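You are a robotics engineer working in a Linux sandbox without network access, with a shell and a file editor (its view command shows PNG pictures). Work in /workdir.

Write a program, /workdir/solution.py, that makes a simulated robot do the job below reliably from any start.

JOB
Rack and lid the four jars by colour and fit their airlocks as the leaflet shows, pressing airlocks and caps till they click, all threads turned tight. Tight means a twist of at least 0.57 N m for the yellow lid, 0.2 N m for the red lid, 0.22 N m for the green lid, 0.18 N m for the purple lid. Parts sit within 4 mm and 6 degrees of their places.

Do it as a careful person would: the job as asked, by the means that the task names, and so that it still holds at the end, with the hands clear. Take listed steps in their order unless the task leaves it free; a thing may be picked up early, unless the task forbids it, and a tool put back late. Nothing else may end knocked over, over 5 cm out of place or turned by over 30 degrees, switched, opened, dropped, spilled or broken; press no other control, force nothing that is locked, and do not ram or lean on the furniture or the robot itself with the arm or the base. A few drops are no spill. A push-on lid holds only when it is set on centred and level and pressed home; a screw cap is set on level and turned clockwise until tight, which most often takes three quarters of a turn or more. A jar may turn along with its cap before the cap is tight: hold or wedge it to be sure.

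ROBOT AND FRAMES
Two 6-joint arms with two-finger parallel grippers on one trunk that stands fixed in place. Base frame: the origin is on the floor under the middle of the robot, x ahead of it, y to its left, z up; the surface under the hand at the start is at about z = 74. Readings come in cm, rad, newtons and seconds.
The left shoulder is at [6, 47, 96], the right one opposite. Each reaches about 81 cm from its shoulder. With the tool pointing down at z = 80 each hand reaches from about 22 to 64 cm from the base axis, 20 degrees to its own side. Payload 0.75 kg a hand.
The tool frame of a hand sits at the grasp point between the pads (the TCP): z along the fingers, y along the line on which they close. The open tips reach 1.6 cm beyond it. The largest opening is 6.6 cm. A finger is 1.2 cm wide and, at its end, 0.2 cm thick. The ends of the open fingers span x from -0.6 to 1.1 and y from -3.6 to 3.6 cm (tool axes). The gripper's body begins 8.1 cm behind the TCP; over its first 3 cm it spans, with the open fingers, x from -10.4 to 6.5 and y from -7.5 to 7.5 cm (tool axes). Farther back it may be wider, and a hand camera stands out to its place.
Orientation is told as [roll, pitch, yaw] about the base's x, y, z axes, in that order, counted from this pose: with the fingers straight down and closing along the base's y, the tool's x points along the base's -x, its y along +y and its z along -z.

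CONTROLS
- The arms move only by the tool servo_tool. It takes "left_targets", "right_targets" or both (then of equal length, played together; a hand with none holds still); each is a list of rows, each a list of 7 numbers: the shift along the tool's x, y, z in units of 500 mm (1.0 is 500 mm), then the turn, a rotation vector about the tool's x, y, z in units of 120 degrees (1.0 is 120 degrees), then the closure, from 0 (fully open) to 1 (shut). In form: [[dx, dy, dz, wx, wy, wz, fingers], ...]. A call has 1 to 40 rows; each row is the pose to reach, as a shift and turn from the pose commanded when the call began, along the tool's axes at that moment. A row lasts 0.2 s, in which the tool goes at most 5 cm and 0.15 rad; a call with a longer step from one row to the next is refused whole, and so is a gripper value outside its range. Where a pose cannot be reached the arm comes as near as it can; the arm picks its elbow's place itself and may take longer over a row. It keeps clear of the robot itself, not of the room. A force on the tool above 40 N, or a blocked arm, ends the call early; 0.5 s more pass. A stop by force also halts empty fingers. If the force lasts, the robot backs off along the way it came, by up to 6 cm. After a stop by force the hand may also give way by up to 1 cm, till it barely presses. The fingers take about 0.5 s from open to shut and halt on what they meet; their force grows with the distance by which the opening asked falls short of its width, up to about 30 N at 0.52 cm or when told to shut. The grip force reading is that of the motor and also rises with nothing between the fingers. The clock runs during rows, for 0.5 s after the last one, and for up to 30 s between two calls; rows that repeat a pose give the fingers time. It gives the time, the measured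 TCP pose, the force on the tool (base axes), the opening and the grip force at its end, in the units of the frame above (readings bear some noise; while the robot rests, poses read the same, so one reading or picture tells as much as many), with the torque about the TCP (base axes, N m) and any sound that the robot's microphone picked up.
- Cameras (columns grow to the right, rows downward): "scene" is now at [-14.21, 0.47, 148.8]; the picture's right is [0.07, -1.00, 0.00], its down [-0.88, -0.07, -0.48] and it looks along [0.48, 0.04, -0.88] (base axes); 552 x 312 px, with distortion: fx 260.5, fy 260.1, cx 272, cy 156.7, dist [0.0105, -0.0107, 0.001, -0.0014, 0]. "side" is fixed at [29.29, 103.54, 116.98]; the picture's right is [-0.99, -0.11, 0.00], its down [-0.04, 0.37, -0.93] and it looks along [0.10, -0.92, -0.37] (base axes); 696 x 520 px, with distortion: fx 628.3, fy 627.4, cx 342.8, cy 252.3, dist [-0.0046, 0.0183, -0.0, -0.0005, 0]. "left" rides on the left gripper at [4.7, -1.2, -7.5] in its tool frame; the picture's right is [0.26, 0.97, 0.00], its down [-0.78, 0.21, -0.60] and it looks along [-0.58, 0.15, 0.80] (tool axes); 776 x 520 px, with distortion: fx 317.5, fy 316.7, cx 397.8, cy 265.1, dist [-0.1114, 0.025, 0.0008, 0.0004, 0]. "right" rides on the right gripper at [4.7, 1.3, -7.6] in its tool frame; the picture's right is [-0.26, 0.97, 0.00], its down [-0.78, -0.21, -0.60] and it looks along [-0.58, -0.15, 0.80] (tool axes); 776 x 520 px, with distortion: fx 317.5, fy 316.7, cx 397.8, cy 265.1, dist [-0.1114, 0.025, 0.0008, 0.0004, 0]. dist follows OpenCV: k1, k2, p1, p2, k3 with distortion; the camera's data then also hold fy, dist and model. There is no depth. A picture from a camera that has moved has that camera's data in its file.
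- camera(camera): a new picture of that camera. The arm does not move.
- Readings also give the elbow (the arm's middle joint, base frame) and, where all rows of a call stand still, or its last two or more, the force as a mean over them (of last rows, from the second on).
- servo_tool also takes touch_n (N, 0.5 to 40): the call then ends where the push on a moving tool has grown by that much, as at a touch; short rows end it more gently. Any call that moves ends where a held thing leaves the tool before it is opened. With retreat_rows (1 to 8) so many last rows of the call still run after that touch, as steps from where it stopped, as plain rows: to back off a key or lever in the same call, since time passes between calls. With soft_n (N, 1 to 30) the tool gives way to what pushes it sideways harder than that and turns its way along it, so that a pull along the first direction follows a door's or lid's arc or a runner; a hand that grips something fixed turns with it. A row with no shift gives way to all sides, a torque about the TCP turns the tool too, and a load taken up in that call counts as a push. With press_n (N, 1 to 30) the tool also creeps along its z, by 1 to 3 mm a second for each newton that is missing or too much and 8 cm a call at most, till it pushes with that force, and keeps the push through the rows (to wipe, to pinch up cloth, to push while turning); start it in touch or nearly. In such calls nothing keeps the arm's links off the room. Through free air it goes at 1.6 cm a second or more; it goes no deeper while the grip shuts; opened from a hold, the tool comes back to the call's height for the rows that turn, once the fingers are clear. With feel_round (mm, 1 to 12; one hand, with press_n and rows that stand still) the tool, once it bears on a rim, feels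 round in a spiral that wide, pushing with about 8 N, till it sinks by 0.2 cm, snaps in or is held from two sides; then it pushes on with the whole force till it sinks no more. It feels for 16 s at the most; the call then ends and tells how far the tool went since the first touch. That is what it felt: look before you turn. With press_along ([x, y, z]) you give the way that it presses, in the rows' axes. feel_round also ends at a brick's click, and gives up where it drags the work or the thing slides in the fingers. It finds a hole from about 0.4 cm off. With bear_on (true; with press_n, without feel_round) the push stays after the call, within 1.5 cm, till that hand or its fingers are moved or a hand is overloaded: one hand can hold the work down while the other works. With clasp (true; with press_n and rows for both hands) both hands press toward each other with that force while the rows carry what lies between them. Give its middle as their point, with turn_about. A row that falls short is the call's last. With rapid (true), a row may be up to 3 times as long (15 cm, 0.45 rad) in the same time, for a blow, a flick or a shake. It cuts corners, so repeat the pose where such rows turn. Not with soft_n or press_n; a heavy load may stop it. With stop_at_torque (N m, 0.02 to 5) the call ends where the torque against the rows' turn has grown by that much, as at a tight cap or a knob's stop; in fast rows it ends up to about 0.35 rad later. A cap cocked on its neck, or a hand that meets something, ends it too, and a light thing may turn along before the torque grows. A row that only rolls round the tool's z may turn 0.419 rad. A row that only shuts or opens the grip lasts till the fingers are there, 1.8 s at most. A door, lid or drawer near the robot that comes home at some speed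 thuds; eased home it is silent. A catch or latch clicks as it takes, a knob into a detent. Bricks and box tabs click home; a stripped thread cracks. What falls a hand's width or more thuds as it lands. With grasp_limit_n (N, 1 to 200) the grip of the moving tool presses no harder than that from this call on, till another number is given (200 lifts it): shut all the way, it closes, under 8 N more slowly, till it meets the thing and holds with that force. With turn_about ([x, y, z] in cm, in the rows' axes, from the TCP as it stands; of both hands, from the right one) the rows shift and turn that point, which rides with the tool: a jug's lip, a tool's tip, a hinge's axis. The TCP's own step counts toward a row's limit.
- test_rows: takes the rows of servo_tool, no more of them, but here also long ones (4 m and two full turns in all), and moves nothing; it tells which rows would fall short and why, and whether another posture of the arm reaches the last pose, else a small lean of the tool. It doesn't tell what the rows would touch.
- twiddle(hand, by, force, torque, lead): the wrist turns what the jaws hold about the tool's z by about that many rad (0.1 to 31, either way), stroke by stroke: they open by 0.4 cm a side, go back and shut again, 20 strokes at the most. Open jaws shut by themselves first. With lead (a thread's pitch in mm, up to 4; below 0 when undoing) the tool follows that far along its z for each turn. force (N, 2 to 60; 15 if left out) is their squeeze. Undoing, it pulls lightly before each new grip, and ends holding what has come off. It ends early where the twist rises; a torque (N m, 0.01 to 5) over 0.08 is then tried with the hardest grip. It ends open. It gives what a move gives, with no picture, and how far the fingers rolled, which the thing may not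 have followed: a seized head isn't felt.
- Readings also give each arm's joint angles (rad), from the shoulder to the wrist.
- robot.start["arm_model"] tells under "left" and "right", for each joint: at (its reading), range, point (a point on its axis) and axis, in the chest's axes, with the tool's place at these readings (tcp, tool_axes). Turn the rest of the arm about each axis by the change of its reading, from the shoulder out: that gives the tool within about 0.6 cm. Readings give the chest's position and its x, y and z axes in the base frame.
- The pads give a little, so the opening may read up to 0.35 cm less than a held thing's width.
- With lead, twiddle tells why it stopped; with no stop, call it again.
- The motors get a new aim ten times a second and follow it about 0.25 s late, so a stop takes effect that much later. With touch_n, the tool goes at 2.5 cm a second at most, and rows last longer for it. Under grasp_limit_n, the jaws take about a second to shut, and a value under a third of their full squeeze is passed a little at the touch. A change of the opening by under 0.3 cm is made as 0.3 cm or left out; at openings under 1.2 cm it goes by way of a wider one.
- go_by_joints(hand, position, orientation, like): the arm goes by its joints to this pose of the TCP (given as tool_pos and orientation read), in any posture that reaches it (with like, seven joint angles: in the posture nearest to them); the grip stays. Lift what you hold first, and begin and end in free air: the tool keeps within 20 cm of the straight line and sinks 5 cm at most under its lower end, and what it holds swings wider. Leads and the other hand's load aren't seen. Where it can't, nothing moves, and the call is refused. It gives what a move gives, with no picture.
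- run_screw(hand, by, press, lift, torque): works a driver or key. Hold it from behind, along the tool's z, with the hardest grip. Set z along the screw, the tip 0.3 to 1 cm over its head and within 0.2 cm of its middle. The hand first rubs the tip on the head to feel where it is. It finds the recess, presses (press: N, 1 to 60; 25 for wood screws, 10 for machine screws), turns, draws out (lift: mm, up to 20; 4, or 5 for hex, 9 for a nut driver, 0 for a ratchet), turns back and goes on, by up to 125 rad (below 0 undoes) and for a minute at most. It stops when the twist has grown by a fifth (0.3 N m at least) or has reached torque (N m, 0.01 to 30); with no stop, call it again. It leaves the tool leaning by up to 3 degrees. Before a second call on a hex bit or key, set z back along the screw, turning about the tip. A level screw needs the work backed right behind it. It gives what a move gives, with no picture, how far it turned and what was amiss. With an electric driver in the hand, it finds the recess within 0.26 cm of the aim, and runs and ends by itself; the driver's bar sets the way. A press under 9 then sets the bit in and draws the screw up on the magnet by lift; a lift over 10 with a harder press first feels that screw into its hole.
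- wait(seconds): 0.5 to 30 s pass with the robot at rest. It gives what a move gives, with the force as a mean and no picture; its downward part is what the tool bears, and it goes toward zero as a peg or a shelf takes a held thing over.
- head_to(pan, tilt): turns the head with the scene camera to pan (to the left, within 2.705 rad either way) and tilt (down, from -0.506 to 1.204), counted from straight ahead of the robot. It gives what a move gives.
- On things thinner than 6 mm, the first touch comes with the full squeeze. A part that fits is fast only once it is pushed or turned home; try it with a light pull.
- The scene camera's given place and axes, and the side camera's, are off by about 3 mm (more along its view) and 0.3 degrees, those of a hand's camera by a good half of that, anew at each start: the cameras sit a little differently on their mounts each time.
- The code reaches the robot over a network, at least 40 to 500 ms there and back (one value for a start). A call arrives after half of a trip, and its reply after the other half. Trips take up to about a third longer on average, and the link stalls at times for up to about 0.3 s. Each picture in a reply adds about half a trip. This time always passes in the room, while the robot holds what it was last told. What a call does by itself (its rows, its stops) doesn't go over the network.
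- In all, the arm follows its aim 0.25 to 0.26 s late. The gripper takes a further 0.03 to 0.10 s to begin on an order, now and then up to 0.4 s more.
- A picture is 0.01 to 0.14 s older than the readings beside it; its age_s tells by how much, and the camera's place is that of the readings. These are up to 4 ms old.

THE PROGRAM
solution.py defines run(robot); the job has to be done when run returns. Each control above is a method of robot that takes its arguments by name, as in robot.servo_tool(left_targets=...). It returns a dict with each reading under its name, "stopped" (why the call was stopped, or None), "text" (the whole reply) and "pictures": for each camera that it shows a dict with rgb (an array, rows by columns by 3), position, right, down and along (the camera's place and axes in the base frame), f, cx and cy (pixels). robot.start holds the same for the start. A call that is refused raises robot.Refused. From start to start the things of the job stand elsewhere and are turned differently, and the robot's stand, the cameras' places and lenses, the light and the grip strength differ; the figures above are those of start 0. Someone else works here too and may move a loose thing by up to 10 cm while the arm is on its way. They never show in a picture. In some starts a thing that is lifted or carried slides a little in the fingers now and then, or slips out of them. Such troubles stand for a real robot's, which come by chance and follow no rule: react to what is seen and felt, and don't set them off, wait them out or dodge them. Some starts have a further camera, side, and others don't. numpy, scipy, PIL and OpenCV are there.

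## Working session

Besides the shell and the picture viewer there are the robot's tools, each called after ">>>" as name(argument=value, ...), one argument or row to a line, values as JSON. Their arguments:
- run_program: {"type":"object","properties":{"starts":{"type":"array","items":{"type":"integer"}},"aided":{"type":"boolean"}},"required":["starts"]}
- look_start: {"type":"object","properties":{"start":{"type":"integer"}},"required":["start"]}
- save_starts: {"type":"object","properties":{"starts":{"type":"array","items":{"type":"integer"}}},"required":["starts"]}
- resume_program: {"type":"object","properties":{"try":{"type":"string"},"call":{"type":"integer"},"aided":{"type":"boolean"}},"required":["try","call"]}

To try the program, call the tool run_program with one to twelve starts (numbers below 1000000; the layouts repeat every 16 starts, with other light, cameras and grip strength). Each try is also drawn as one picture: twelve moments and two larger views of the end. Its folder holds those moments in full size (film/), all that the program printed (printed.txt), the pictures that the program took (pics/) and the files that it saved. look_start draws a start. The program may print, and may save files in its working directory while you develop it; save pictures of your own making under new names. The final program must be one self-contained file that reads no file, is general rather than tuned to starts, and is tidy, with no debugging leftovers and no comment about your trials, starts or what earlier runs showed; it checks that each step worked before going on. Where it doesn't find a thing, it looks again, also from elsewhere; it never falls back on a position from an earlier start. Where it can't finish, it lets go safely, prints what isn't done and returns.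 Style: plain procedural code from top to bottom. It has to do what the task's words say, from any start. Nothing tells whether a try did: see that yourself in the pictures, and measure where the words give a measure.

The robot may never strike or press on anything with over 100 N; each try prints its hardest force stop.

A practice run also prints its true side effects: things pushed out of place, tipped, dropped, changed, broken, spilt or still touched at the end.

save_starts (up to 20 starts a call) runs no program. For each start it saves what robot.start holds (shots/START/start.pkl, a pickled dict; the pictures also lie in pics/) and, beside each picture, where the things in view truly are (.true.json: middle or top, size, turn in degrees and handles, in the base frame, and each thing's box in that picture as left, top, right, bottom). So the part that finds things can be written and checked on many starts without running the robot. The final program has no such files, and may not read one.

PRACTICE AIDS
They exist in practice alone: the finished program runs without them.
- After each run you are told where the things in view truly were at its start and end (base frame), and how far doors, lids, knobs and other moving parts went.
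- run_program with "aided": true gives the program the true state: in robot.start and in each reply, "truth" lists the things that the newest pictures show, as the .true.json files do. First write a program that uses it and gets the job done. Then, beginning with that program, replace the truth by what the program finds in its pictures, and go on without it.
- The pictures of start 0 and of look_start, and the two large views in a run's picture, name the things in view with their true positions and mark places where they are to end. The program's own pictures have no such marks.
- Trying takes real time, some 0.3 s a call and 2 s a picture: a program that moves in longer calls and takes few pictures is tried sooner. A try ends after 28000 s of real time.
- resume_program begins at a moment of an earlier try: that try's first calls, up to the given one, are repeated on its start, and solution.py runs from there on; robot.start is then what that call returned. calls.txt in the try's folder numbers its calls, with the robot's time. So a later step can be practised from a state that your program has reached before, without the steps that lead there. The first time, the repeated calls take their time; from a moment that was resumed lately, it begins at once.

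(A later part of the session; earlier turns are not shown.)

```bash
cd /workdir; kill -- -$(cat /tmp/bash_jobs.1000/1b5459d31259/pid); cat dev.py; cat src/j_job.py | head -330
```

```text
"""offline helpers"""
import glob,pickle,sys,json,time
import numpy as np, cv2
np.set_printoptions(precision=2,suppress=True,linewidth=190)
for _f in sorted(glob.glob('/workdir/src/[a-j]_*.py')): exec(compile(open(_f).read(),_f,'exec'),globals())
def from_truth(T):
    out=[]
    for i,t in enumerate(T):
        w=t['name'].split();k=w[-1]
        R=turn([0,0,t['yaw']*DEG]) if k=='rack' else np.eye(3)
        out.append({'name':f'{k}{i}','kind':k,'colour':w[0],'pose':pose(t['centre'],R),'tilt':t['tilt']})
    return out
def draw(view,things,scene=None,sc=2,mask=True):
    im=cv2.resize(view['rgb'].astype(np.uint8),None,fx=sc,fy=sc,interpolation=cv2.INTER_CUBIC)
    if mask:
        cs,_=cv2.findContours(cv2.resize(view['hidden'],None,fx=sc,fy=sc),cv2.RETR_LIST,cv2.CHAIN_APPROX_NONE);cv2.drawContours(im,cs,-1,(90,90,255),1)
    for t in things:
        e=visible_edges(view,t,scene if scene is not None else things)
        if not len(e['pixels']): continue
        search_edges(view,e,t['colour'],3);g=agreement(e['offset'],e['score'],np.zeros(len(e['pixels'])),1.2).max(1)
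        for p,a in zip(e['pixels'],g): cv2.circle(im,tuple((((p+.5)*sc-.5)*16).astype(int)),16,(0,255,255) if a>.3 else (255,0,255),-1,cv2.LINE_AA,4)
    return im
def show(ims,cols=2,name='a'):
    h=max(i.shape[0] for i in ims);w=max(i.shape[1] for i in ims);W=np.zeros((h*((len(ims)+cols-1)//cols),w*min(cols,len(ims)),3),np.uint8)
    for k,i in enumerate(ims): W[k//cols*h:k//cols*h+i.shape[0],k%cols*w:k%cols*w+i.shape[1]]=i
    cv2.imwrite(f'/workdir/v/{name}.png',W[...,::-1])
def load_views(s,run='011'):
    L=pickle.load(open(f'/workdir/runs/{run}_start{s}/log.pkl','rb'));V,T=pickle.load(open(f'/workdir/runs/{run}_start{s}/views.pkl','rb'));out=[]
    for tag,i,d,tools in V:
        p=dict(L[i][2]['pictures'][d['camera']]);p['rgb']=cv2.imdecode(p['rgb'],1);v=make_view(p);v.update(d,tag=tag,raw=p['rgb'],tools=tools,index=i)
        if d['camera'] in HANDS: hide_fingers(v,tools[d['camera']],6.6)
        out.append(v)
    return out,T
def crop(v,p,half,size=200,im=None):
    c=project(v,np.array(p));k=v['lens'][0]/norm(v['frame'][:3,3]-p)*half;s=size/2/k
    return cv2.warpAffine(v['raw'] if im is None else im,np.array([[s,0,size/2-s*c[0]],[0,s,size/2-s*c[1]]]),(size,size),flags=cv2.INTER_CUBIC)
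def label(im,t): cv2.putText(im,t,(2,11),0,.4,(0,0,0),3);cv2.putText(im,t,(2,11),0,.4,(255,255,0));return im
_LOGS={}
def log_of(run,s):
    if (run,s) not in _LOGS:
        f=open(f'/workdir/runs/{run:03d}_start{s}/log.pkl','rb');out=[]
        try:
            while True: out.append(pickle.load(f))
        except EOFError: pass
        _LOGS[run,s]=out
    return _LOGS[run,s]
def set_state(st):
    st=pickle.loads(pickle.dumps(st));THINGS.clear();THINGS.update(st['THINGS']);ARM.update(st['ARM']);TABLE.update(st['TABLE']);FURNITURE[:]=st['FURNITURE'];BELIEF.update(st['BELIEF'])
    if BELIEF['cov'].ndim==1: BELIEF['cov']=np.diag(BELIEF['cov'])
def view_at(run,s,call):
    """the view of the look at or before this call, with the state after it"""
    L=log_of(run,s);r=[r for r in L if r[1]=='look' and r[0]<=call][-1];c=[x for x in L if x[0]==r[0] and x[1]=='camera'][0]
    set_state(r[3]);cam=r[2]['camera'];p=dict(c[3]['pictures'][cam]);p['rgb']=cv2.imdecode(p['rgb'],1);v=make_view(p);v['told']=v['frame'];v.update(r[2],raw=p['rgb'],truth=c[3].get('truth'),call=r[0])
    hide_fingers(v,ARM[cam]['tool'],ARM[cam]['opening']);return v
def snap(run,s,call,name=None,half=5,size=330,marks=True):
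    v=view_at(run,s,call)
    if name is None: return label(cv2.resize(draw(v,known_things(),sc=1) if marks else v['raw'],None,fx=size/520,fy=size/520,interpolation=cv2.INTER_AREA)[::-1,::-1].copy(),f'{s}:{v["call"]}')
    p=THINGS[name]['pose'][:3,3];c=project(v,p);k=v['lens'][0]/norm(v['frame'][:3,3]-p)*half;sc=size/2/k
    im=cv2.warpAffine(v['raw'],np.array([[sc,0,size/2-sc*c[0]],[0,sc,size/2-sc*c[1]]]),(size,size),flags=cv2.INTER_CUBIC)
    for t in known_things() if marks else ():
        e=matched_edges(v,t,3)
        if e:
            g=agreement(e['offset'],e['score'],np.zeros(len(e['pixels'])),1.5).max(1)
            for q,a in zip(e['pixels'],g): cv2.circle(im,tuple(np.clip(((q-c)*sc+size/2)*16,-9999,99999).astype(int).tolist()),20,(0,255,255) if a>.3 else (255,0,255),-1,cv2.LINE_AA,4)
    return label(im[::-1,::-1].copy(),f'{s}:{v["call"]} {name} m{THINGS[name]["match"]:.2f}')


# ---------------------------------------------------------------- taking and putting

TIGHT = {"yellow": 0.57, "red": 0.2, "green": 0.22, "purple": 0.18}
WRIST_FRICTION = 0.07
# How deep a part is aimed into its mouth, and how deep it has to get to be in: at a first, gentle try, and in all.
PROBE_DEPTHS = {"jar": (1.15, 0.8), "airlock": (0.9, 0.28), "float": (0.75, 0.3)}
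ENTRY_DEPTHS = {"jar": (2.6, 1.8), "lid": (0.9, 0.52), "airlock": (1.9, 1.2), "float": (1.2, 0.7), "cap": (0.75, 0.4)}
FLOAT_DEPTH = 4.75
FRUITLESS = []


def holds_still(hand, thing):
    """Whether the part is still between the fingers; if it is not, the belief about it is given up."""
    if thing["on"] == hand and ARM[hand]["opening"] < 0.2:
        lose(thing)
    return thing["on"] == hand


def shut_on(hand, thing, width):
    """Closes the fingers. False if what they meet isn't as wide as the part."""
    set_opening(hand, 0)
    if not -0.6 < ARM[hand]["opening"] - width < 0.4:
        return False
    set_thing(thing, centred(hand, thing["pose"]), IN_THE_FINGERS, hand)
    return True


def way_out(tool):
    """The direction nearest to up in which the fingers slide off a part."""
    return unit(UP - tool[:3, 1] * tool[2, 1])


def back_off(hand, tool):
    """A pose over this one from which the camera has a good view of what was between the fingers."""
    inward = unit(SHOULDER[hand] - tool[:3, 3])
    choices = np.array([shifted(tool, up * way_out(tool) - back * tool[:3, 2] + nearer * inward)
                        for up, back, nearer in ((3, 4, 0), (5, 1, 0), (4, 0, 0), (3.5, 0, 2))])
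    room = np.minimum(clearance(choices, hand_balls(FULL_OPENING)), 1.2)
    return choices[np.argmin(np.minimum(posture_cost(hand, choices), 99) / 4 + np.arange(4) - 6 * room)]


def withdraw(hand):
    """Takes the opened fingers up and off a part."""
    ARM[hand].update(push=0.0, bound=False)
    tool = ARM[hand]["tool"]
    above = shifted(tool, 2.5 * way_out(tool))
    follow({hand: np.r_[line_path(hand, tool, above, 5), line_path(hand, above, back_off(hand, tool), 10)]})


def let_go(hand, thing, on=None):
    set_opening(hand, min(ARM[hand]["opening"] + 1.3, FULL_OPENING))
    set_thing(thing, thing["pose"], spread(0.25, 0.25, 0.08, 0.08), on)
    withdraw(hand)


def has_stayed(thing, frame, within):
    return thing["known"] and norm(step_between(frame, thing["pose"]) * [1, 1, 1, 4, 4, 4]) < within


def reach_round(hand, thing, grasp):
    """Brings the open fingers down round the part, looking on the way. False if it moved or they were held up."""
    planned, narrow = thing["pose"], grasp["opening"] < grasp["width"] + 1.05 < 6
    ARM[hand]["closure"] = 1 - grasp["opening"] / FULL_OPENING
    target = planned @ grasp["hold"]
    out = way_out(target)
    for rise in (2.8, 1.5) if narrow else (2.8,):
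        go_straight(hand, shifted(target, rise * out), 8)
        look(hand)
        if not has_stayed(thing, planned, 1.5):
            return False
        target = thing["pose"] @ grasp["hold"]
        settle(hand, shifted(target, (rise - 0.3) * out), *((0.08, 3) if rise < 2 else (0.2, 1)))
    go_straight(hand, target, 4)
    if (ARM[hand]["tool"] - target)[:3, 3] @ out < 0.9:
        settle(hand, target, 0.15, 2)
    return (ARM[hand]["tool"] - target)[:3, 3] @ out < 0.35


def pick(thing, onward):
    """Takes the part by its best grasp and lifts it. Returns the hand, or None if it has to be tried anew."""
    for _ in range(3):
        grasp = best_grasp(thing, onward)
        hand, planned = grasp["hand"], thing["pose"]
        if not np.isfinite(grasp["cost"]):
            return None
        ARM[hand]["closure"] = 0.0
        ready = park(OTHER[hand]) and travel(hand, back_off(hand, planned @ grasp["hold"])) and look(hand)
        if not (ready and thing["known"]) or has_stayed(thing, planned, 0.6):
            break
    thing.setdefault("failures", np.zeros(onward.shape))[grasp["index"]] += 4
    if not (ready and has_stayed(thing, planned, 1.5)):
        return None
    if reach_round(hand, thing, grasp) and shut_on(hand, thing, grasp["width"]):
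        tool, axis = ARM[hand]["tool"], thing["pose"][:3, 2]
        up = axis if thing["kind"] == "jar" and axis[2] > 0.8 else UP
        go_straight(hand, shifted(tool, (4 if np.isfinite(posture_cost(hand, shifted(tool, 4 * up))) else 3) * up), 6)
    else:
        set_opening(hand, grasp["opening"])
        withdraw(hand)
    held = holds_still(hand, thing)
    look(hand)
    return hand if held else None


def tool_for(thing, middle, axis=UP):
    """The tool's pose that puts the held part's middle and axis there."""
    frame, tool = thing["pose"], ARM[hand_holding(thing)]["tool"]
    return pose(middle, turn_onto(frame[:3, 2], axis) @ frame[:3, :3]) @ inverse(frame) @ tool


def lay_down(hand, thing, place):
    """Lowers the part till it rests on flat ground."""
    middle, axis = place["pose"][:3, 3], place["pose"][:3, 2]
    go_straight(hand, tool_for(thing, middle + 1.0 * UP, axis))
    look(hand)
    if holds_still(hand, thing):
        go_straight(hand, tool_for(thing, middle - 0.15 * UP, axis), 3, 2)
    return holds_still(hand, thing)


def depth_in(thing, place):
    return mouth_of(place)[2] + SHAPES[thing["kind"]]["half"] - thing["pose"][2, 3]


def tool_at_depth(thing, place, depth, aside=0, axis=UP):
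    """The tool's pose that puts the held part's foot so deep in the mouth."""
    return tool_for(thing, mouth_of(place) + aside - depth * UP + SHAPES[thing["kind"]]["half"] * axis, axis)


def expect_upright(name):
    """A racked jar sways at a touch, and stands straight again once it is left alone."""
    jar = jar_under(name)
    if jar:
        middle = seat_in(THINGS["rack"], "jar", jar["colour"])["pose"][:3, 3]
        set_thing(jar, pose(middle + np.clip(jar["pose"][:3, 3] - middle, -0.08, 0.08) * [1, 1, 0]),
                  spread(0.1, 0.02, 0.003), "rack")


def fix_in(thing, place, depth):
    """Believes from now on that the part is fast in its seat."""
    local = pose(place["mouth"] + (SHAPES[thing["kind"]]["half"] - depth) * UP)
    set_thing(thing, THINGS[place["on"]]["pose"] @ local, spread(0.03, 0.04, 0.006), place["on"])
    thing["fitted"] = True
    expect_upright(thing["name"])


def hooking_poses(thing, place, side):
    """A skirt dips on one side, comes up against the neck there, and is levelled over it."""
    axis = unit(UP + side * 0.45 / (SHAPES[thing["kind"]]["radius"] - 0.3))
    stops = ((-0.85, 0.3, axis), (-0.08, 0.3, axis), (-0.08, -0.3, axis), (0.35, -0.25, UP),
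             (ENTRY_DEPTHS[thing["kind"]][0], 0, UP))
    return [tool_at_depth(thing, place, depth, out * side, up) for depth, out, up in stops]


def hook_on(hand, thing, place, attempt):
    """Sets a lid or cap over its neck."""
    near = unit(ARM[hand]["tool"][:3, 0] * [1, 1, 0])
    sides = [near, -near, np.cross(UP, near), np.cross(near, UP)]
    dipped = np.array([hooking_poses(thing, place, side)[1] for side in sides])
    cost = grasp_costs(hand, dipped, ARM[hand]["opening"], (thing["name"], place["on"])) + [0, 0.5, 1, 1]
    side = sides[np.argsort(cost)[attempt % max(1, (cost < cost.min() + 5).sum())]]
    go_straight(hand, hooking_poses(thing, place, side)[0], 4)
    look(hand)
    poses = hooking_poses(thing, place, side)
    if holds_still(hand, thing) and go_straight(hand, poses[1], 2, 2) and go_straight(hand, poses[2], 1.5, 2):
        follow({hand: np.r_[line_path(hand, poses[2], poses[3], 1.5), line_path(hand, poses[3], poses[4], 1.5)]}, 2)


def lower_in(hand, thing, place, attempt):
    """Lowers a part straight into a hole; later attempts aim a little to its sides."""
    aside = 0.13 * leaning_axes(90 * DEG, 5)[2 * attempt % 5] * (attempt > 1)
    go_straight(hand, tool_at_depth(thing, place, -0.6), 4)
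    look(hand)
    settle(hand, tool_at_depth(thing, place, -0.3, aside), 0.07)
    for aim, enough in (PROBE_DEPTHS[thing["kind"]], ENTRY_DEPTHS[thing["kind"]]):
        if not go_straight(hand, tool_at_depth(thing, place, aim, aside), 2.5, 2) or depth_in(thing, place) < enough:
            break


def enter(hand, thing, place):
    """Brings the part into the mouth. If it comes to rest on the rim, lifts it and aims anew."""
    for attempt in range(7):
        if not (holds_still(hand, thing) and go_straight(hand, tool_at_depth(thing, place, -1.4), 5)):
            return False
        look(hand)
        clear_height = ARM[hand]["tool"][2, 3]
        if holds_still(hand, thing):
            (hook_on if thing["kind"] in ("lid", "cap") else lower_in)(hand, thing, place, attempt)
        if not holds_still(hand, thing):
            return False
        loosen(thing, spread(0.1, 0.1, 0.05, 0.05))
        if jar_under(place["on"]):
            loosen(jar_under(place["on"]), spread(0.1, 0.02, 0.02))
        look(hand)
        if depth_in(thing, place) > ENTRY_DEPTHS[thing["kind"]][1] and is_over(thing, place, 0.4, 8):
            return holds_still(hand, thing) and THINGS[place["on"]]["known"]
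        go_straight(hand, shifted(ARM[hand]["tool"], (clear_height - ARM[hand]["tool"][2, 3]) * UP), 4)
        expect_upright(place["on"])
    return False


def is_over(thing, place, within, degrees):
    return norm((thing["pose"][:3, 3] - mouth_of(place))[:2]) < within and thing["pose"][2, 2] > np.cos(degrees * DEG)


def press_home(hand, thing, place):
    """Pushes harder and harder till the part clicks."""
    home = tool_at_depth(thing, place, SEAT_DEPTH[thing["kind"]])
    for push in (12, 17, 22, 27, 32):
        above = ARM[hand]["tool"][2, 3] - home[2, 3]
        if "snap" not in ROBOT["heard"] and above > -0.5:
            go_straight(hand, shifted(home, max(above, 0) * UP), 2, 5, push)
    ease_off(hand)
    return "snap" in ROBOT["heard"]


def ease_off(hand):
    if ARM[hand]["push"]:
        go_straight(hand, ARM[hand]["tool"], 2, 3, 2)


def sits_in(view, thing, place, depth, within=0.35):
    """Whether the picture shows the part upright in the mouth, and that deep."""
    seen = rate(view, thing)["match"] > 0.6 * SURE_MATCH[thing["kind"]] or vouched_for(thing, known_things())
    return seen and is_over(thing, place, 0.45, 6) and abs(depth_in(thing, place) - depth) < within


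def shows_blue(view, place):
    return warmth_of(sample(view["rgb"], project(view, mouth_of(place) - np.c_[[1.35, 2, 2.6]] * UP))).min() < -0.15


def float_is_in(hand, thing, place):
    """Whether the float has sunk into its airlock: it shows in the mouth but doesn't stand out of it."""
    set_thing(thing, pose(mouth_of(place) - 3.05 * UP), spread(0.1, 0.05, 0.01), place["on"])
    for slant in (None, 30, 15):
        view = (slant is None or go_to_see(hand, mouth_of(place), 18, slant)) and look(hand)
        for rise in (0.3, 1.2) if view else ():
            stuck = fit_alone(view, thing, pose(mouth_of(place) + rise * UP), spread(0.3, 0.5, 0.15), (14, 7, 3))
            if stuck["match"] > 0.7 and stuck["pose"][2, 3] > mouth_of(place)[2] - 1:
                set_thing(thing, stuck["pose"], spread(0.2, 0.2, 0.05))
                thing["way_up"] = 0.0
                return False
        if view and shows_blue(view, place):
            return True
    lose(thing)
    return False


def put(hand, thing, place, tool, for_good):
    """Carries the part to a place and leaves it there; in its seat it counts as fitted once that is seen or heard."""
    kind, held_as = thing["kind"], thing["local"]
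    hover = shifted(tool, (SEAT_DEPTH[kind] * ("mouth" in place) + 2.5) * UP)
    if not travel(hand, hover if np.isfinite(posture_cost(hand, hover)) else shifted(tool, 4 * UP)):
        place["onward"] = place.get("onward", 0) + 10
        return
    look(hand)
    if not holds_still(hand, thing) or angle_between(held_as[:3, 2], thing["local"][:3, 2]) > 8 * DEG:
        return
    if "mouth" not in place:
        if lay_down(hand, thing, place):
            let_go(hand, thing)
            look(hand)
        return
    ROBOT["heard"] = ""
    entered = enter(hand, thing, place)
    if not holds_still(hand, thing):
        set_thing(thing, place["pose"], spread(0.3, 0.3, 0.1))
    elif not entered:
        place["onward"] = place.get("onward", 0) + 100
        return
    clicked = entered and kind in ("airlock", "cap") and for_good and press_home(hand, thing, place)
    let_go(hand, thing, place["on"])
    expect_upright(place["on"])
    sits = float_is_in(hand, thing, place) if kind == "float" else sits_in(look(hand), thing, place, SEAT_DEPTH[kind])
    if for_good and (clicked if kind in ("airlock", "cap") else sits):
        fix_in(thing, place, FLOAT_DEPTH if kind == "float" else SEAT_DEPTH[kind])
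    elif thing["known"] and (for_good or not entered):
        set_thing(thing, thing["pose"], spread(0.3, 0.3, 0.1, 0.1))


def deliver(hand, thing, goal, places):
    """Puts the held part in its seat or, if that can't be done with this grasp, down on the way."""
    thing.pop("failures", None)
    for _ in range(5):
        if holds_still(hand, thing):
            cost, place, tool = best_place(hand, thing, goal, places)
            if np.isfinite(cost):
                put(hand, thing, place, tool, place is goal)
    if holds_still(hand, thing):
        set_aside(hand, thing)


def bring(thing, goal, places, onward):
    """Takes the part to its seat, unless a closer look shows it there already."""
    kind = thing["kind"]
    if kind in ("jar", "lid") and is_over(thing, goal, 1.0, 12):
        view = look_at(thing["pose"][:3, 3], 1, 20)
        if view and thing["known"] and sits_in(view, thing, goal, SEAT_DEPTH[kind] + 0.2, 0.5):
            fix_in(thing, goal, SEAT_DEPTH[kind])
    hand = thing["known"] and not thing["fitted"] and pick(thing, onward)
    if hand:
        deliver(hand, thing, goal, places)


def set_aside(hand, thing):
    """Puts the held part down on the nearest free spot, as it is."""
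    axis = thing["pose"][:3, 2]
    for spot in sorted(free_spots(thing), key=lambda spot: norm(spot - SHOULDER[hand])):
        place = {"pose": pose(spot + resting_height(thing["kind"], axis) * UP, thing["pose"][:3, :3])}
        if travel(hand, tool_for(thing, place["pose"][:3, 3] + 3 * UP, axis)):
            lay_down(hand, thing, place)
            break
    let_go(hand, thing)
    look(hand)


def open_seats(kind):
    """The seats that are ready for a part of this kind, each with the parts that could go there."""
    seats = []
    for colour in COLOURS[::-1] if kind in ("jar", "lid") else COLOURS:
        jar, lid = THINGS[colour + " jar"], THINGS[colour + " lid"]
        airlock = part_on(lid, "airlock")
        if next_step(colour) == kind:
            parent = {"jar": THINGS["rack"], "lid": jar, "airlock": lid}.get(kind, airlock)
            parts = [thing for thing in known_things() if thing["kind"] == kind and not thing["fitted"]
                     and thing["colour"] not in set(COLOURS) - {colour}]
            seats.append((seat_in(parent, kind, colour), [airlock] if kind == "airlock" and airlock else parts))
    return seats
```

```bash
cd /workdir; sed -n 331,630p src/j_job.py
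```

```text
def next_step(colour):
    """What this jar needs next; None when it is complete."""
    lid = THINGS[colour + " lid"]
    if not THINGS[colour + " jar"]["fitted"]:
        return "jar"
    if not lid["tight"]:
        return "turn" if lid["fitted"] else "lid"
    airlock = part_on(lid, "airlock")
    for kind in ("airlock", "float", "cap"):
        part = airlock if kind == "airlock" else part_on(airlock, kind)
        if not (part and part["fitted"]):
            return kind
    return None


def fit_one(kind):
    """Fits the part of this kind that is easiest to fit, or takes it a stage on its way."""
    if missing_parts([kind]) and FRUITLESS.count(kind) < 2 and not search([kind]):
        FRUITLESS.append(kind)
    options = []
    for rank, (goal, parts) in enumerate(open_seats(kind)):
        if parts and (not options or min(options)[0] > (DETOUR if kind in ("jar", "lid") else 99)):
            places, onward = routes_to(parts[0], goal)
            options += [(best_grasp(part, onward)["cost"] + 8 * rank, rank, part["name"], goal, places, onward)
                        for part in parts]
    if options:
        cost, _, name, goal, places, onward = min(options)
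        thing = THINGS[name]
        if not np.isfinite(cost):
            thing["looks"] = thing.get("looks", 0) + 1
            if thing["looks"] < 4:
                look_at(thing["pose"][:3, 3], thing["looks"], 20)
        make_sure_of(thing)
        if thing["known"]:
            bring(thing, goal, places, onward)


# ---------------------------------------------------------------- screwing

def twist_felt(hand):
    return -np.dot(ROBOT["reading"][hand + "_wrist_torque"], ARM[hand]["tool"][:3, 2]) - WRIST_FRICTION


def upright_tool(hand, middle, roll):
    """The pose in which the tool holds a lid from straight above, with the wrist rolled so far."""
    tool = pose(middle + 1.15 * UP, TOOL_DOWN)
    return tool @ pose(0, turn((roll - goal_angles(hand, tool)[5]) * UP)) @ pose([-0.1, 0, 0])


def roll_about(hand, tool, point, by, push):
    count = int(abs(by) / 0.13) + 2
    turns = np.outer(np.arange(1, count + 1) / count * by, tool[:3, 2])
    return follow({hand: goal_angles(hand, np.array([turned_about(tool, point, vector) for vector in turns]))}, 1, push)


def twist_tight(hand, wanted):
    """Rolls the wrist on step by step till the twist is well above the wanted one."""
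    twists = [0.0, 0.0]
    while min(twists[-2:]) < wanted + 0.2 and len(twists) < 30 and ARM[hand]["angles"][5] < 2.7:
        step = np.clip((wanted + 0.35 - twists[-1]) / 6, 0.012, 0.1)
        send_commands({hand: [ARM[hand]["command"] @ pose(0, turn(share * step * UP)) for share in (0.5, 1, 1)]})
        twists.append(twist_felt(hand))
    send_commands({hand: [ARM[hand]["command"] @ pose(0, turn(-twists[-1] / 25 * UP))] * 2})
    return np.minimum(twists[1:], twists[:-1]).max() > wanted + 0.1


def tighten_with_both_hands(hand, jar, lid):
    """Lifts the jar by its lid, has the other hand hold it, turns the lid tight and sees that it is right down."""
    helper, side = OTHER[hand], np.sign(SHOULDER[hand][1])
    ARM[helper]["closure"] = 0.0
    ready = (go_straight(hand, shifted(ARM[hand]["tool"], 4 * UP), 5)
             and travel(hand, pose([37, 3 * side, 102], pointing(-90 * DEG * side, 33 * DEG))) and look(hand))
    for back in (9, 5, 0):
        ready = ready and holds_still(hand, jar)
        if ready:
            axes = turn_onto(-ARM[hand]["tool"][:3, 2], jar["pose"][:3, 2]) @ pointing(90 * DEG * side, 47 * DEG)
            grasp = pose(to_outer(jar["pose"], [0, 0, -1.8]), axes) @ pose([-0.3, 0, -0.4 - back])
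            ready = travel(helper, grasp) if back == 9 else go_straight(helper, grasp, 5)
            ready = ready and (not back or rate(look(helper), jar)["match"] > 0.4)
    if ready and holds_still(hand, jar):
        set_opening(helper, 0)
        ARM[helper]["bound"] = ARM[hand]["bound"] = True
        tight = ARM[helper]["opening"] > 4.8 and twist_tight(hand, TIGHT[lid["colour"]])
        set_opening(helper, FULL_OPENING)
        ARM[helper]["bound"] = ARM[hand]["bound"] = False
        go_straight(helper, ARM[helper]["tool"] @ pose([0, 0, -8]))
        loosen(jar, spread(0.15, 0.1, 0.04, 0.04))
        loosen(lid, spread(0.02, 0.2, 0.02))
        look(helper)
        lid["tight"] = tight and abs(lid["local"][2, 3] - LID_HEIGHT) < 0.22 and lid["local"][2, 2] > np.cos(4 * DEG)
    park(helper)


def run_down(hand, lid, neck, by):
    """Takes hold of the lid from above and turns it so far down its thread. False if it doesn't sit right."""
    ARM[hand]["closure"] = 0.0
    if not (park(OTHER[hand]) and travel(hand, shifted(upright_tool(hand, lid["pose"][:3, 3], -2.6), 2.6 * UP))):
        return False
    loosen(lid, spread(0.05, 0.2, 0.02))
    if sits_in(look(hand), lid, neck, 1.0, 0.55):
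        middle = lid["pose"][:3, 3]
        tool = upright_tool(hand, middle, -2.6)
        go_straight(hand, tool, 4)
        settle(hand, tool, 0.12, 2)
        if shut_on(hand, lid, GRIPS["lid"][0][2]):
            ARM[hand]["bound"] = True
            go_straight(hand, tool, 2, 3, 8)
            roll_about(hand, tool, middle, by, 10)
            ease_off(hand)
            ARM[hand]["bound"] = False
            if ARM[hand]["opening"] > 4.5:
                return True
        set_opening(hand, FULL_OPENING)
        withdraw(hand)
    if is_absent(lid):
        lose(THINGS[neck["on"]])
    else:
        lid.update(fitted=False, screwed=False)
        set_thing(lid, lid["pose"], spread(0.3, 0.3, 0.1, 0.1))
    return False


def screw_tight(colour):
    """Runs the lid down in two strokes, tightens it and racks the jar again."""
    jar, lid = THINGS[colour + " jar"], THINGS[colour + " lid"]
    hand, neck = nearer_hand(lid["pose"][:3, 3]), seat_in(jar, "lid")
    if not lid["screwed"] and run_down(hand, lid, neck, 5.2):
        let_go(hand, lid, jar["name"])
        fix_in(lid, neck, 1.1)
        lid["screwed"] = True
    if lid["screwed"] and run_down(hand, lid, neck, 3.3):
        frame = lid["pose"]
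        set_thing(jar, frame @ pose(-LID_HEIGHT * UP), np.array([0.3, 0.2, 0.15, 0.04, 0.06, 0.01]), hand)
        set_thing(lid, frame, spread(0.02, 0.04, 0.005), jar["name"])
        jar["fitted"] = False
        tighten_with_both_hands(hand, jar, lid)
        deliver(hand, jar, seat_in(THINGS["rack"], "jar", colour), [])


# ---------------------------------------------------------------- sliding the rack

BALKED_HOLDS = []


def working_pose():
    """Where the rack should stand so that a hand can reach straight down on each jar."""
    rack, outline = THINGS["rack"]["pose"], surface_points("rack")
    options = []
    for x in np.arange(31.0, max(rack[0, 3], 31.5)):
        for y in rack[1, 3] + np.arange(-2.0, 2.1):
            frame = pose([x, y, rack[2, 3]], turn(-90 * DEG * UP))
            sockets = to_outer(frame, [[along, SOCKET_Y, 0] for along in SOCKET_X.values()])
            reach = np.min([norm((sockets - SHOULDER[hand])[:, :2]) for hand in HANDS], 0).max()
            sweep = np.array([to_outer(nudged(rack, share * step_between(rack, frame)), outline)
                              for share in (0.3, 0.65, 1)])
            room = min(room_around(sweep, 0, ("rack",)).min(), table_margin(sweep).min())
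            options.append((max(reach, 51) + 0.1 * y - 0.05 * x - 0.7 * min(x, 32) - 5 * min(room, 1.5), frame))
    return min(options, key=lambda option: option[0])[1]


def fingertip_holds(hand, goal, spot, way):
    """The tool's poses, in the rack's frame, with the shut fingertips at this spot; the roomiest first."""
    rack, balls = THINGS["rack"]["pose"], hand_balls(0.7)
    tips = np.array([pose(spot, rack[:3, :3].T @ pointing(heading * DEG, tilt * DEG) @ turn([lean * DEG, 0, 0]))
                     for heading in range(0, 360, 10) for tilt in range(-30, 56, 5)
                     for lean in range(-30, 31, 15) if lean == 0 or (way > 0 and tilt < 30)]) @ pose([-0.3, 0, -1.2])
    for _ in range(6 * (way > 0)):
        tips[:, 1, 3] += (distance_to(SHAPES["rack"], placed_balls(tips, balls)) - balls[:, 3]).min(1) - 0.15
    before, after = rack @ pose([0, -way, 0]) @ tips, goal @ tips
    above = pose(4 * UP) @ before
    cost = 12 * tips[:, 2, 2] + sum(posture_cost(hand, tools) for tools in (before, above, after))
    cost -= 12 * sum(np.minimum(clearance(tools, balls, ("rack",)), 1) for tools in (before, above, rack @ tips))
    cost -= 12 * np.minimum(clearance(after, balls, ["rack", *filter(jar_under, THINGS)]), 1)
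    cost += 40 * sum(abs(tips - hold).max((1, 2)) < 0.35 for hold in BALKED_HOLDS)
    ranks = {choice: cost[choice] - 12 * min(told_room(hand, before[choice]), told_room(hand, after[choice]), 1)
             for choice in np.argsort(cost)[:40] if np.isfinite(cost[choice])}
    return tips[sorted(ranks, key=ranks.get)[:8]]


def sees_rack(view):
    return bool(view) and rate(view, THINGS["rack"])["match"] > 0.8 * SURE_MATCH["rack"]


def check_rack():
    """Clears the hands away and makes sure of where the rack stands."""
    for hand in HANDS:
        if park(hand):
            set_opening(hand, FULL_OPENING)
    for turn_of_view in range(3):
        if sees_rack(look_at(to_outer(THINGS["rack"]["pose"], [-9, 0, 4]), turn_of_view)):
            break
        find_rack_again(overview())


def lead_fingertips(holds, frames, speed):
    """Takes both hands, in step, to their holds on a rack in each of these poses. False if they were stopped."""
    paths = {hand: [] for hand in holds}
    starts = {hand: ARM[hand]["tool"] for hand in holds}
    for frame in frames:
        steps = {hand: step_between(starts[hand], frame @ holds[hand]) for hand in holds}
        count = int(max(norm(step[:3]) for step in steps.values()) / (0.2 * speed)) + 1
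        for hand, step in steps.items():
            paths[hand] += [goal_angles(hand, nudged(starts[hand], step * (i + 1) / count)) for i in range(count)]
            starts[hand] = frame @ holds[hand]
    return follow(paths)


def slide_rack(goal, spots, way):
    """Slides the rack with both hands' shut fingertips, which bear on these spots of it, toward its y or back."""
    rack, planned, holds = THINGS["rack"], THINGS["rack"]["pose"], {}
    clear, lifted = pose([0, -way, 0]), pose([0, -way, 4])
    for hand, spot in spots.items():
        set_opening(hand, 0.65)
        holds[hand] = next((hold for hold in fingertip_holds(hand, goal, spot, way)
                            if not ROBOT["reading"]["stopped"] and travel(hand, rack["pose"] @ lifted @ hold)), None)
        if holds[hand] is None or not sees_rack(look(hand)) or not has_stayed(rack, planned, 1.5):
            return
    if lead_fingertips(holds, [rack["pose"] @ clear], 5) and lead_fingertips(holds, [rack["pose"], goal], 3):
        lead_fingertips(holds, [goal @ clear, goal @ lifted], 6)
        set_thing(rack, goal, ON_THE_TABLE)
    else:
        went = np.mean([ARM[hand]["tool"] - rack["pose"] @ holds[hand] for hand in holds], 0)[0, 3]
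        set_thing(rack, shifted(rack["pose"], [way * max(way * went, 0), 0, 0]), ON_THE_TABLE)
        BALKED_HOLDS.extend(holds.values())
        for hand in holds:
            go_straight(hand, shifted(ARM[hand]["tool"], [-0.3 * way, 0, 4]), 4)
    for hand in holds:
        look(hand)


def is_near(frame, goal, within):
    step = step_between(frame, goal)
    return abs(step[0]) + 13.5 * abs(step[5]) < within and abs(step[1]) < 3.5


def draw_rack_near():
    """Hooks into the end holes and pulls the empty rack into both arms' reach."""
    for _ in range(3):
        goal = working_pose()
        if not is_near(THINGS["rack"]["pose"], goal, 1.6):
            slide_rack(goal, {"left": [-13.5, -1.75, 1.0], "right": [13.5, -1.75, 1.0]}, -1)
            check_rack()


def push_rack_back(home):
    """Pushes the rack by its very ends while there is little room in front of it, and then the rest of the way."""
    for _ in range(5):
        rack = THINGS["rack"]["pose"]
        if not is_near(rack, home, 2.5) and rack[0, 3] < home[0, 3] - 1.5:
            goal, out = (shifted(rack, [4, 0, 0]), 16.8) if rack[0, 3] < 34.5 else (home, 15.5)
            slide_rack(goal, {"left": [-out, -5.5, 0.8], "right": [out, -5.5, 0.8]}, 1)
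            check_rack()


# ---------------------------------------------------------------- the job

STEPS = {"jar": 24, "lid": 20, "turn": 10, "airlock": 26, "float": 26, "cap": 22}


def fit_everything():
    """Works through the leaflet's steps; after a mishap the earliest step that is open comes first again."""
    tries = dict.fromkeys(STEPS, 0)
    while True:
        step = next((step for step in STEPS if step in map(next_step, COLOURS) and tries[step] < STEPS[step]), None)
        if step is None:
            return
        tries[step] += 1
        if step == "turn":
            loose = [colour for colour in COLOURS if next_step(colour) == step]
            screw_tight(loose[tries[step] // 7 % len(loose)])
        else:
            fit_one(step)


def assemble():
    if survey():
        home = THINGS["rack"]["pose"]
        draw_rack_near()
        fit_everything()
        push_rack_back(home)


def run(robot):
    begin(robot)
    try:
        assemble()
    except (robot.Refused, ValueError, cv2.error) as trouble:
        print("Had to stop:", trouble)
    for thing in known_things():
        if thing["on"] in HANDS:
            set_aside(thing["on"], thing)
    for hand in HANDS:
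        park(hand)
    for colour in COLOURS:
        if next_step(colour):
            print(f"Not done: the {colour} jar, from its step '{next_step(colour)}' on.")
```

```bash
cd /workdir; export OMP_NUM_THREADS=1; ls runs | tail -40 | tr '\n' ' '; ls -la runs/024_start426; grep -n "float_is_in\|shows_blue" runs/024_start426/out.txt | head -30; grep -n "def warmth_of" -A8 src/*.py; grep -n "def ground_grid" -A6 src/*.py; grep -n "def sample" -A10 src/*.py; grep -n "def in_sight" -A8 src/*.py; cat src/x_dev.py
```

```text
019_start220 019_start222 020_start320 020_start321 020_start322 020_start323 020_start327 020_start328 020_start330 020_start331 020_start332 020_start333 020_start334 020_start335 021_start322 022_start322 023_start400 023_start401 023_start402 023_start403 023_start404 023_start405 023_start406 023_start407 023_start408 023_start409 023_start410 023_start411 024_start412 024_start413 024_start414 024_start415 024_start416 024_start418 024_start419 024_start421 024_start422 024_start424 024_start425 024_start426 total 104728
drwxr-xr-x   4 agent agent      4096 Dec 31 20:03 .
drwxr-xr-x 123 agent agent      4096 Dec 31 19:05 ..
-rw-r--r--   1 agent agent     34052 Jan  1  1970 calls.txt
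drwxr-xr-x   2 agent agent      4096 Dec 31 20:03 film
-rw-r--r--   1 agent agent   1283583 Jan  1  1970 film.png
-rw-r--r--   1 agent agent 105611003 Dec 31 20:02 log.pkl
-rw-r--r--   1 agent agent    112030 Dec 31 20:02 out.txt
drwxr-xr-x   2 agent agent     36864 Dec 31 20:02 pics
-rw-r--r--   1 agent agent       204 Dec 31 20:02 printed.txt
-rw-r--r--   1 agent agent    123606 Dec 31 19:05 solution.py
480: 656 1111    <float_is_in right float 1(32.33,20.56,90.17) t0 m0.00 s0.00 err(0.00,-0.08,-0.08) T0 @airlock 4(32.30,20.57,93.69) t0 = False
546: 794 1380    <float_is_in right float 3(32.34,20.75,93.36) t17 m0.00 s0.00 err(-0.02,-0.22,-0.28) T9 @airlock 4(32.32,20.56,93.68) t0 = False
609: 916 1624    <float_is_in left float 3(32.13,20.86,93.37) t6 m0.00 s0.00 err(0.14,-0.08,-0.27) T10 @airlock 4(32.29,20.55,93.67) t0 = False
645: 967 1693    <float_is_in left float 3(32.60,20.53,93.59) t12 m0.00 s0.00 err(-0.06,-0.00,-0.06) T12 @airlock 4(32.25,20.59,93.68) t0 = False
666: 989 1721    <float_is_in left float 3(32.43,20.34,93.62) t12 m0.00 s0.00 err(-0.10,0.03,-0.02) T13 @airlock 4(32.30,20.59,93.69) t0 = False
687:1013 1752    <float_is_in left float 3(32.32,20.25,93.58) t11 m0.00 s0.00 err(-0.01,0.04,-0.06) T12 @airlock 4(32.28,20.57,93.70) t0 = False
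708:1035 1779    <float_is_in left float 3(32.47,20.37,93.60) t12 m0.00 s0.00 err(-0.05,0.05,-0.05) T13 @airlock 4(32.28,20.56,93.70) t0 = False
729:1058 1808    <float_is_in left float 3(32.56,20.45,93.59) t8 m0.00 s0.00 err(0.03,0.04,-0.05) T12 @airlock 4(32.27,20.59,93.70) t0 = False
750:1079 1834    <float_is_in left float 3(32.31,20.28,93.58) t12 m0.00 s0.00 err(-0.01,0.05,-0.07) T13 @airlock 4(32.27,20.57,93.71) t0 = False
771:1101 1861    <float_is_in left float 3(32.49,20.45,93.61) t12 m0.00 s0.00 err(-0.02,0.02,-0.04) T13 @airlock 4(32.26,20.59,93.70) t0 = False
792:1123 1889    <float_is_in left float 3(32.32,20.26,93.59) t12 m0.00 s0.00 err(0.00,0.05,-0.06) T13 @airlock 4(32.26,20.59,93.71) t0 = False
813:1145 1916    <float_is_in left float 3(32.18,20.26,93.54) t11 m0.00 s0.00 err(0.07,0.03,-0.11) T11 @airlock 4(32.25,20.57,93.71) t0 = False
834:1168 1946    <float_is_in left float 3(32.57,20.54,93.57) t11 m0.00 s0.00 err(-0.04,0.01,-0.08) T12 @airlock 4(32.25,20.59,93.71) t0 = False
855:1190 1973    <float_is_in left float 3(32.57,20.70,93.58) t12 m0.00 s0.00 err(-0.03,-0.03,-0.07) T12 @airlock 4(32.24,20.59,93.71) t0 = False
876:1212 2001    <float_is_in left float 3(32.52,20.42,93.57) t12 m0.00 s0.00 err(0.02,-0.02,-0.08) T12 @airlock 4(32.25,20.59,93.71) t0 = False
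897:1233 2027    <float_is_in left float 3(32.42,20.34,93.59) t12 m0.00 s0.00 err(-0.00,0.00,-0.06) T13 @airlock 4(32.25,20.60,93.72) t0 = False
918:1256 2057    <float_is_in left float 3(32.51,20.46,93.60) t12 m0.00 s0.00 err(0.01,0.03,-0.05) T12 @airlock 4(32.25,20.59,93.72) t0 = False
939:1278 2084    <float_is_in left float 3(32.28,20.26,93.58) t12 m0.00 s0.00 err(-0.02,0.03,-0.07) T12 @airlock 4(32.24,20.59,93.72) t0 = False
960:1299 2110    <float_is_in left float 3(32.17,20.26,93.56) t11 m0.00 s0.00 err(0.07,0.04,-0.09) T11 @airlock 4(32.24,20.59,93.72) t0 = False
981:1322 2140    <float_is_in left float 3(32.55,20.53,93.57) t11 m0.00 s0.00 err(-0.04,-0.00,-0.08) T12 @airlock 4(32.24,20.59,93.72) t0 = False
1002:1345 2169    <float_is_in left float 3(32.46,20.41,93.60) t12 m0.00 s0.00 err(-0.03,0.06,-0.06) T13 @airlock 4(32.23,20.59,93.72) t0 = False
1023:1367 2196    <float_is_in left float 3(32.38,20.33,93.61) t13 m0.00 s0.00 err(-0.01,-0.00,-0.05) T13 @airlock 4(32.23,20.61,93.72) t0 = False
1044:1389 2224    <float_is_in left float 3(32.27,20.30,93.61) t12 m0.00 s0.00 err(-0.02,0.06,-0.04) T13 @airlock 4(32.23,20.58,93.73) t0 = False
1065:1410 2250    <float_is_in left float 3(32.56,20.58,93.55) t11 m0.00 s0.00 err(-0.02,0.04,-0.10) T12 @airlock 4(32.23,20.60,93.73) t0 = False
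1086:1433 2278    <float_is_in left float 3(32.31,20.29,93.57) t13 m0.00 s0.00 err(0.03,0.04,-0.08) T13 @airlock 4(32.22,20.60,93.73) t0 = False
1107:1455 2306    <float_is_in left float 3(32.18,20.28,93.56) t12 m0.00 s0.00 err(0.01,0.04,-0.09) T12 @airlock 4(32.22,20.61,93.73) t0 = False
src/c_vision.py:72:def warmth_of(rgb):
src/c_vision.py-73-    return np.subtract(*chroma(rgb))
src/c_vision.py-74-
src/c_vision.py-75-
src/c_vision.py-76-def likeness(rgb, colour):
src/c_vision.py-77-    """How well pixels match a part's colour, from 0 to 1."""
src/c_vision.py-78-    red, blue = chroma(rgb)
src/c_vision.py-79-    if colour == "yellow":
src/c_vision.py-80-        return ramp(-red - blue, 0.28, 0.44) * ramp(red, -0.05, 0.03)
src/e_find.py:13:def ground_grid(xs, ys, z):
src/e_find.py-14-    x, y = np.meshgrid(xs, ys, indexing="ij")
src/e_find.py-15-    return np.stack([x, y, np.full(x.shape, z)], -1)
src/e_find.py-16-
src/e_find.py-17-
src/e_find.py-18-def table_margin(points):
src/e_find.py-19-    """How far points lie inside the table's outline."""
src/c_vision.py:47:def sample(image, pixels):
src/c_vision.py-48-    flat = np.asarray(pixels, np.float32).reshape(len(pixels), -1, 2)
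src/c_vision.py-49-    values = cv2.remap(image, flat[..., 0], flat[..., 1], cv2.INTER_LINEAR, borderMode=cv2.BORDER_REPLICATE)
src/c_vision.py-50-    return values.reshape(np.shape(pixels)[:-1] + image.shape[2:])
src/c_vision.py-51-
src/c_vision.py-52-
src/c_vision.py-53-def hide_fingers(view, tool, opening):
src/c_vision.py-54-    blend = np.linspace(0, 1, 5)[:, None, None, None]
src/c_vision.py-55-    for side in (-1, 1):
src/c_vision.py-56-        for piece in FINGER:
src/c_vision.py-57-            corners = (piece + [0, opening / 2, 0]) * [1, side, 1]
src/c_vision.py:40:def in_sight(view, pixels, border=3):
src/c_vision.py-41-    height, width = view["hidden"].shape
src/c_vision.py-42-    x, y = np.rint(np.clip(pixels, -1, 9999)).astype(int).T
src/c_vision.py-43-    inside = (x >= border) & (x < width - border) & (y >= border) & (y < height - border)
src/c_vision.py-44-    return (inside & (view["hidden"][np.clip(y, 0, height - 1), np.clip(x, 0, width - 1)] == 0)).T
src/c_vision.py-45-
src/c_vision.py-46-
src/c_vision.py-47-def sample(image, pixels):
src/c_vision.py-48-    flat = np.asarray(pixels, np.float32).reshape(len(pixels), -1, 2)


import os, pickle, time, types, traceback
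np.set_printoptions(precision=2, suppress=True, linewidth=190)
DEV = {"calls": 0, "depth": 0, "t0": time.time(), "out": None}
def note(*a): print("%4d %4.0f" % (DEV["calls"], ROBOT.get("reading", {}).get("t", 0)) + " " * DEV["depth"], *a, file=DEV["out"], flush=True)
def slim(r):
    return dict(r, pictures={c: dict(p, rgb=cv2.imencode(".jpg", p["rgb"], [cv2.IMWRITE_JPEG_QUALITY, 97, cv2.IMWRITE_JPEG_SAMPLING_FACTOR, cv2.IMWRITE_JPEG_SAMPLING_FACTOR_444])[1]) for c, p in r.get("pictures", {}).items()})
def state(cov=False): return dict(THINGS=THINGS, ARM=ARM, TABLE=TABLE, FURNITURE=FURNITURE, BELIEF=dict(errors=BELIEF["errors"], cov=BELIEF["cov"] if cov else np.diag(BELIEF["cov"]).copy()))
def record(*a): pickle.dump((DEV["calls"],) + a, DEV["log"]); DEV["log"].flush()
def logged(robot):
    def wrap(name):
        def call(**kw):
            assert ROBOT["reading"]["t"] < DEV.get("limit", 2600), "too long"
            r = getattr(robot, name)(**kw); DEV["calls"] += 1; record(name, kw, slim(r))
            if "truth" in r: DEV["truth"] = r["truth"]
            x = [l for l in r.get("text", "").split("\n") if "heard" in l]
            if r.get("stopped") or x: note("!!", r.get("stopped"), x, [r.get(h + "_ft_force") for h in HANDS])
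            return r
        return call
    return types.SimpleNamespace(start=robot.start, Refused=robot.Refused, **{n: wrap(n) for n in ("servo_tool", "camera", "head_to", "wait")})
def vec(v): return "(" + ",".join("%.2f" % x for x in v) + ")"
def tilt_of(f): return np.arccos(np.clip(f[2, 2], -1, 1)) / DEG
def tell(t):
    s = "%s%s t%.0f m%.2f s%.2f" % (t["name"], vec(t["pose"][:3, 3]), tilt_of(t["pose"]), t["match"], t["share"])
    T = DEV.get("truth", [])
    if T and THINGS["rack"]["known"]:
        off = THINGS["rack"]["pose"][:3, 3] - T[0]["centre"]
        c = [(norm(t["pose"][:3, 3] - off - x["centre"]), i) for i, x in enumerate(T) if x["name"].endswith(t["kind"]) and x["name"].startswith(t["colour"])]
        if c and min(c)[0] < 3: x = T[min(c)[1]]; s += " err%s T%d" % (vec(t["pose"][:3, 3] - off - x["centre"]), x["tilt"])
    return s
def short(a):
    if isinstance(a, dict):
        if "kind" in a: return tell(a)
        if "hold" in a: return "grasp %s g%d sl%.0f c%.1f o%.1f" % (a["hand"], a["index"][1], SLANTS[a["index"][2]] / DEG, a["cost"], a["opening"])
        if "pose" in a: return "@%s%s t%.0f" % (a.get("on"), vec(a["pose"][:3, 3]), tilt_of(a["pose"]))
        return ""
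    if isinstance(a, np.ndarray): return vec(a[:3, 3]) if a.shape == (4, 4) else vec(a) if a.shape == (3,) else ""
    if isinstance(a, tuple): return " ".join(map(short, a))
    if isinstance(a, list): return ""
    return "%.2f" % a if isinstance(a, float) else str(a)
def trace(name, before=True, after=True, save=False):
    f = globals()[name]
    def g(*a, **k):
        if save: record("checkpoint", name, state(True))
        if before: note(">" + name, short(a))
        focus = DEV.get("focus"); DEV["focus"] = next((x for x in a if isinstance(x, dict) and "kind" in x), focus); DEV["depth"] += 1
        try: r = f(*a, **k)
        finally: DEV["depth"] -= 1; DEV["focus"] = focus
        if after is True or (after == "fail" and not r): note("<" + name, "" if before else short(a), "=", short(r))
        return r
    globals()[name] = g
for n in ("fit_one", "screw_tight", "slide_rack"): trace(n, after=False, save=True)
for n in ("survey", "search", "enter", "set_aside"): trace(n)
for n in ("bring", "put", "tighten_with_both_hands"): trace(n, after=False)
for n in ("pick", "press_home", "sits_in", "float_is_in", "twist_felt", "twist_tight", "lose", "accept_sighting", "best_place", "best_grasp"): trace(n, before=False)
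for n in ("travel", "go_to_see", "follow", "reach_round", "run_down"): trace(n, before=False, after="fail")
_look, _run, _shut, _refit = look, run, shut_on, refit
def look(hand, roughly=False):
    v = _look(hand, roughly); record("look", {k: v[k] for k in ("frame", "camera")}, state()); t = DEV.get("focus")
    note("look", hand[0], tell(t) if t else "", "rack m%.2f" % THINGS["rack"]["match"], *(["in" + vec(t["local"][:3, 3])] if t and t["on"] in HANDS else []))
    return v
def shut_on(hand, thing, width):
    r = _shut(hand, thing, width); note("shut", r, ARM[hand]["opening"], ROBOT["reading"][hand + "_finger_force"]); return r
def refit(view, thing):
    m, p = thing["match"], thing["pose"]; _refit(view, thing)
    if thing["match"] != m: note("refit m%.2f" % m, vec(thing["pose"][:3, 3] - p[:3, 3]), tell(thing))
def restore(robot, path, call):
    f = open(path, "rb")
    while True:
        r = pickle.load(f)
        if r[0] == call and r[1] == "checkpoint": break
    s = r[3]; THINGS.update(s["THINGS"]); ARM.update(s["ARM"]); TABLE.update(s["TABLE"]); FURNITURE[:] = s["FURNITURE"]; BELIEF.update(s["BELIEF"]); DEV["calls"] = call
    ROBOT.update(robot=robot, heard="", reading=robot.start); take_reading(robot.wait(seconds=0.5))
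def run(robot):
    DEV.update(out=open("out.txt", "w"), log=open("log.pkl", "wb")); record("start", {}, slim(robot.start))
    try: globals().get("experiment", _run)(logged(robot))
    except Exception: note(traceback.format_exc()); print(traceback.format_exc()[-300:])
    note("END", [next_step(c) for c in COLOURS], "real %.0f cpu %.0f" % (time.time() - DEV["t0"], time.process_time()))
    for t in known_things(): note("  ", tell(t), t["on"])
```

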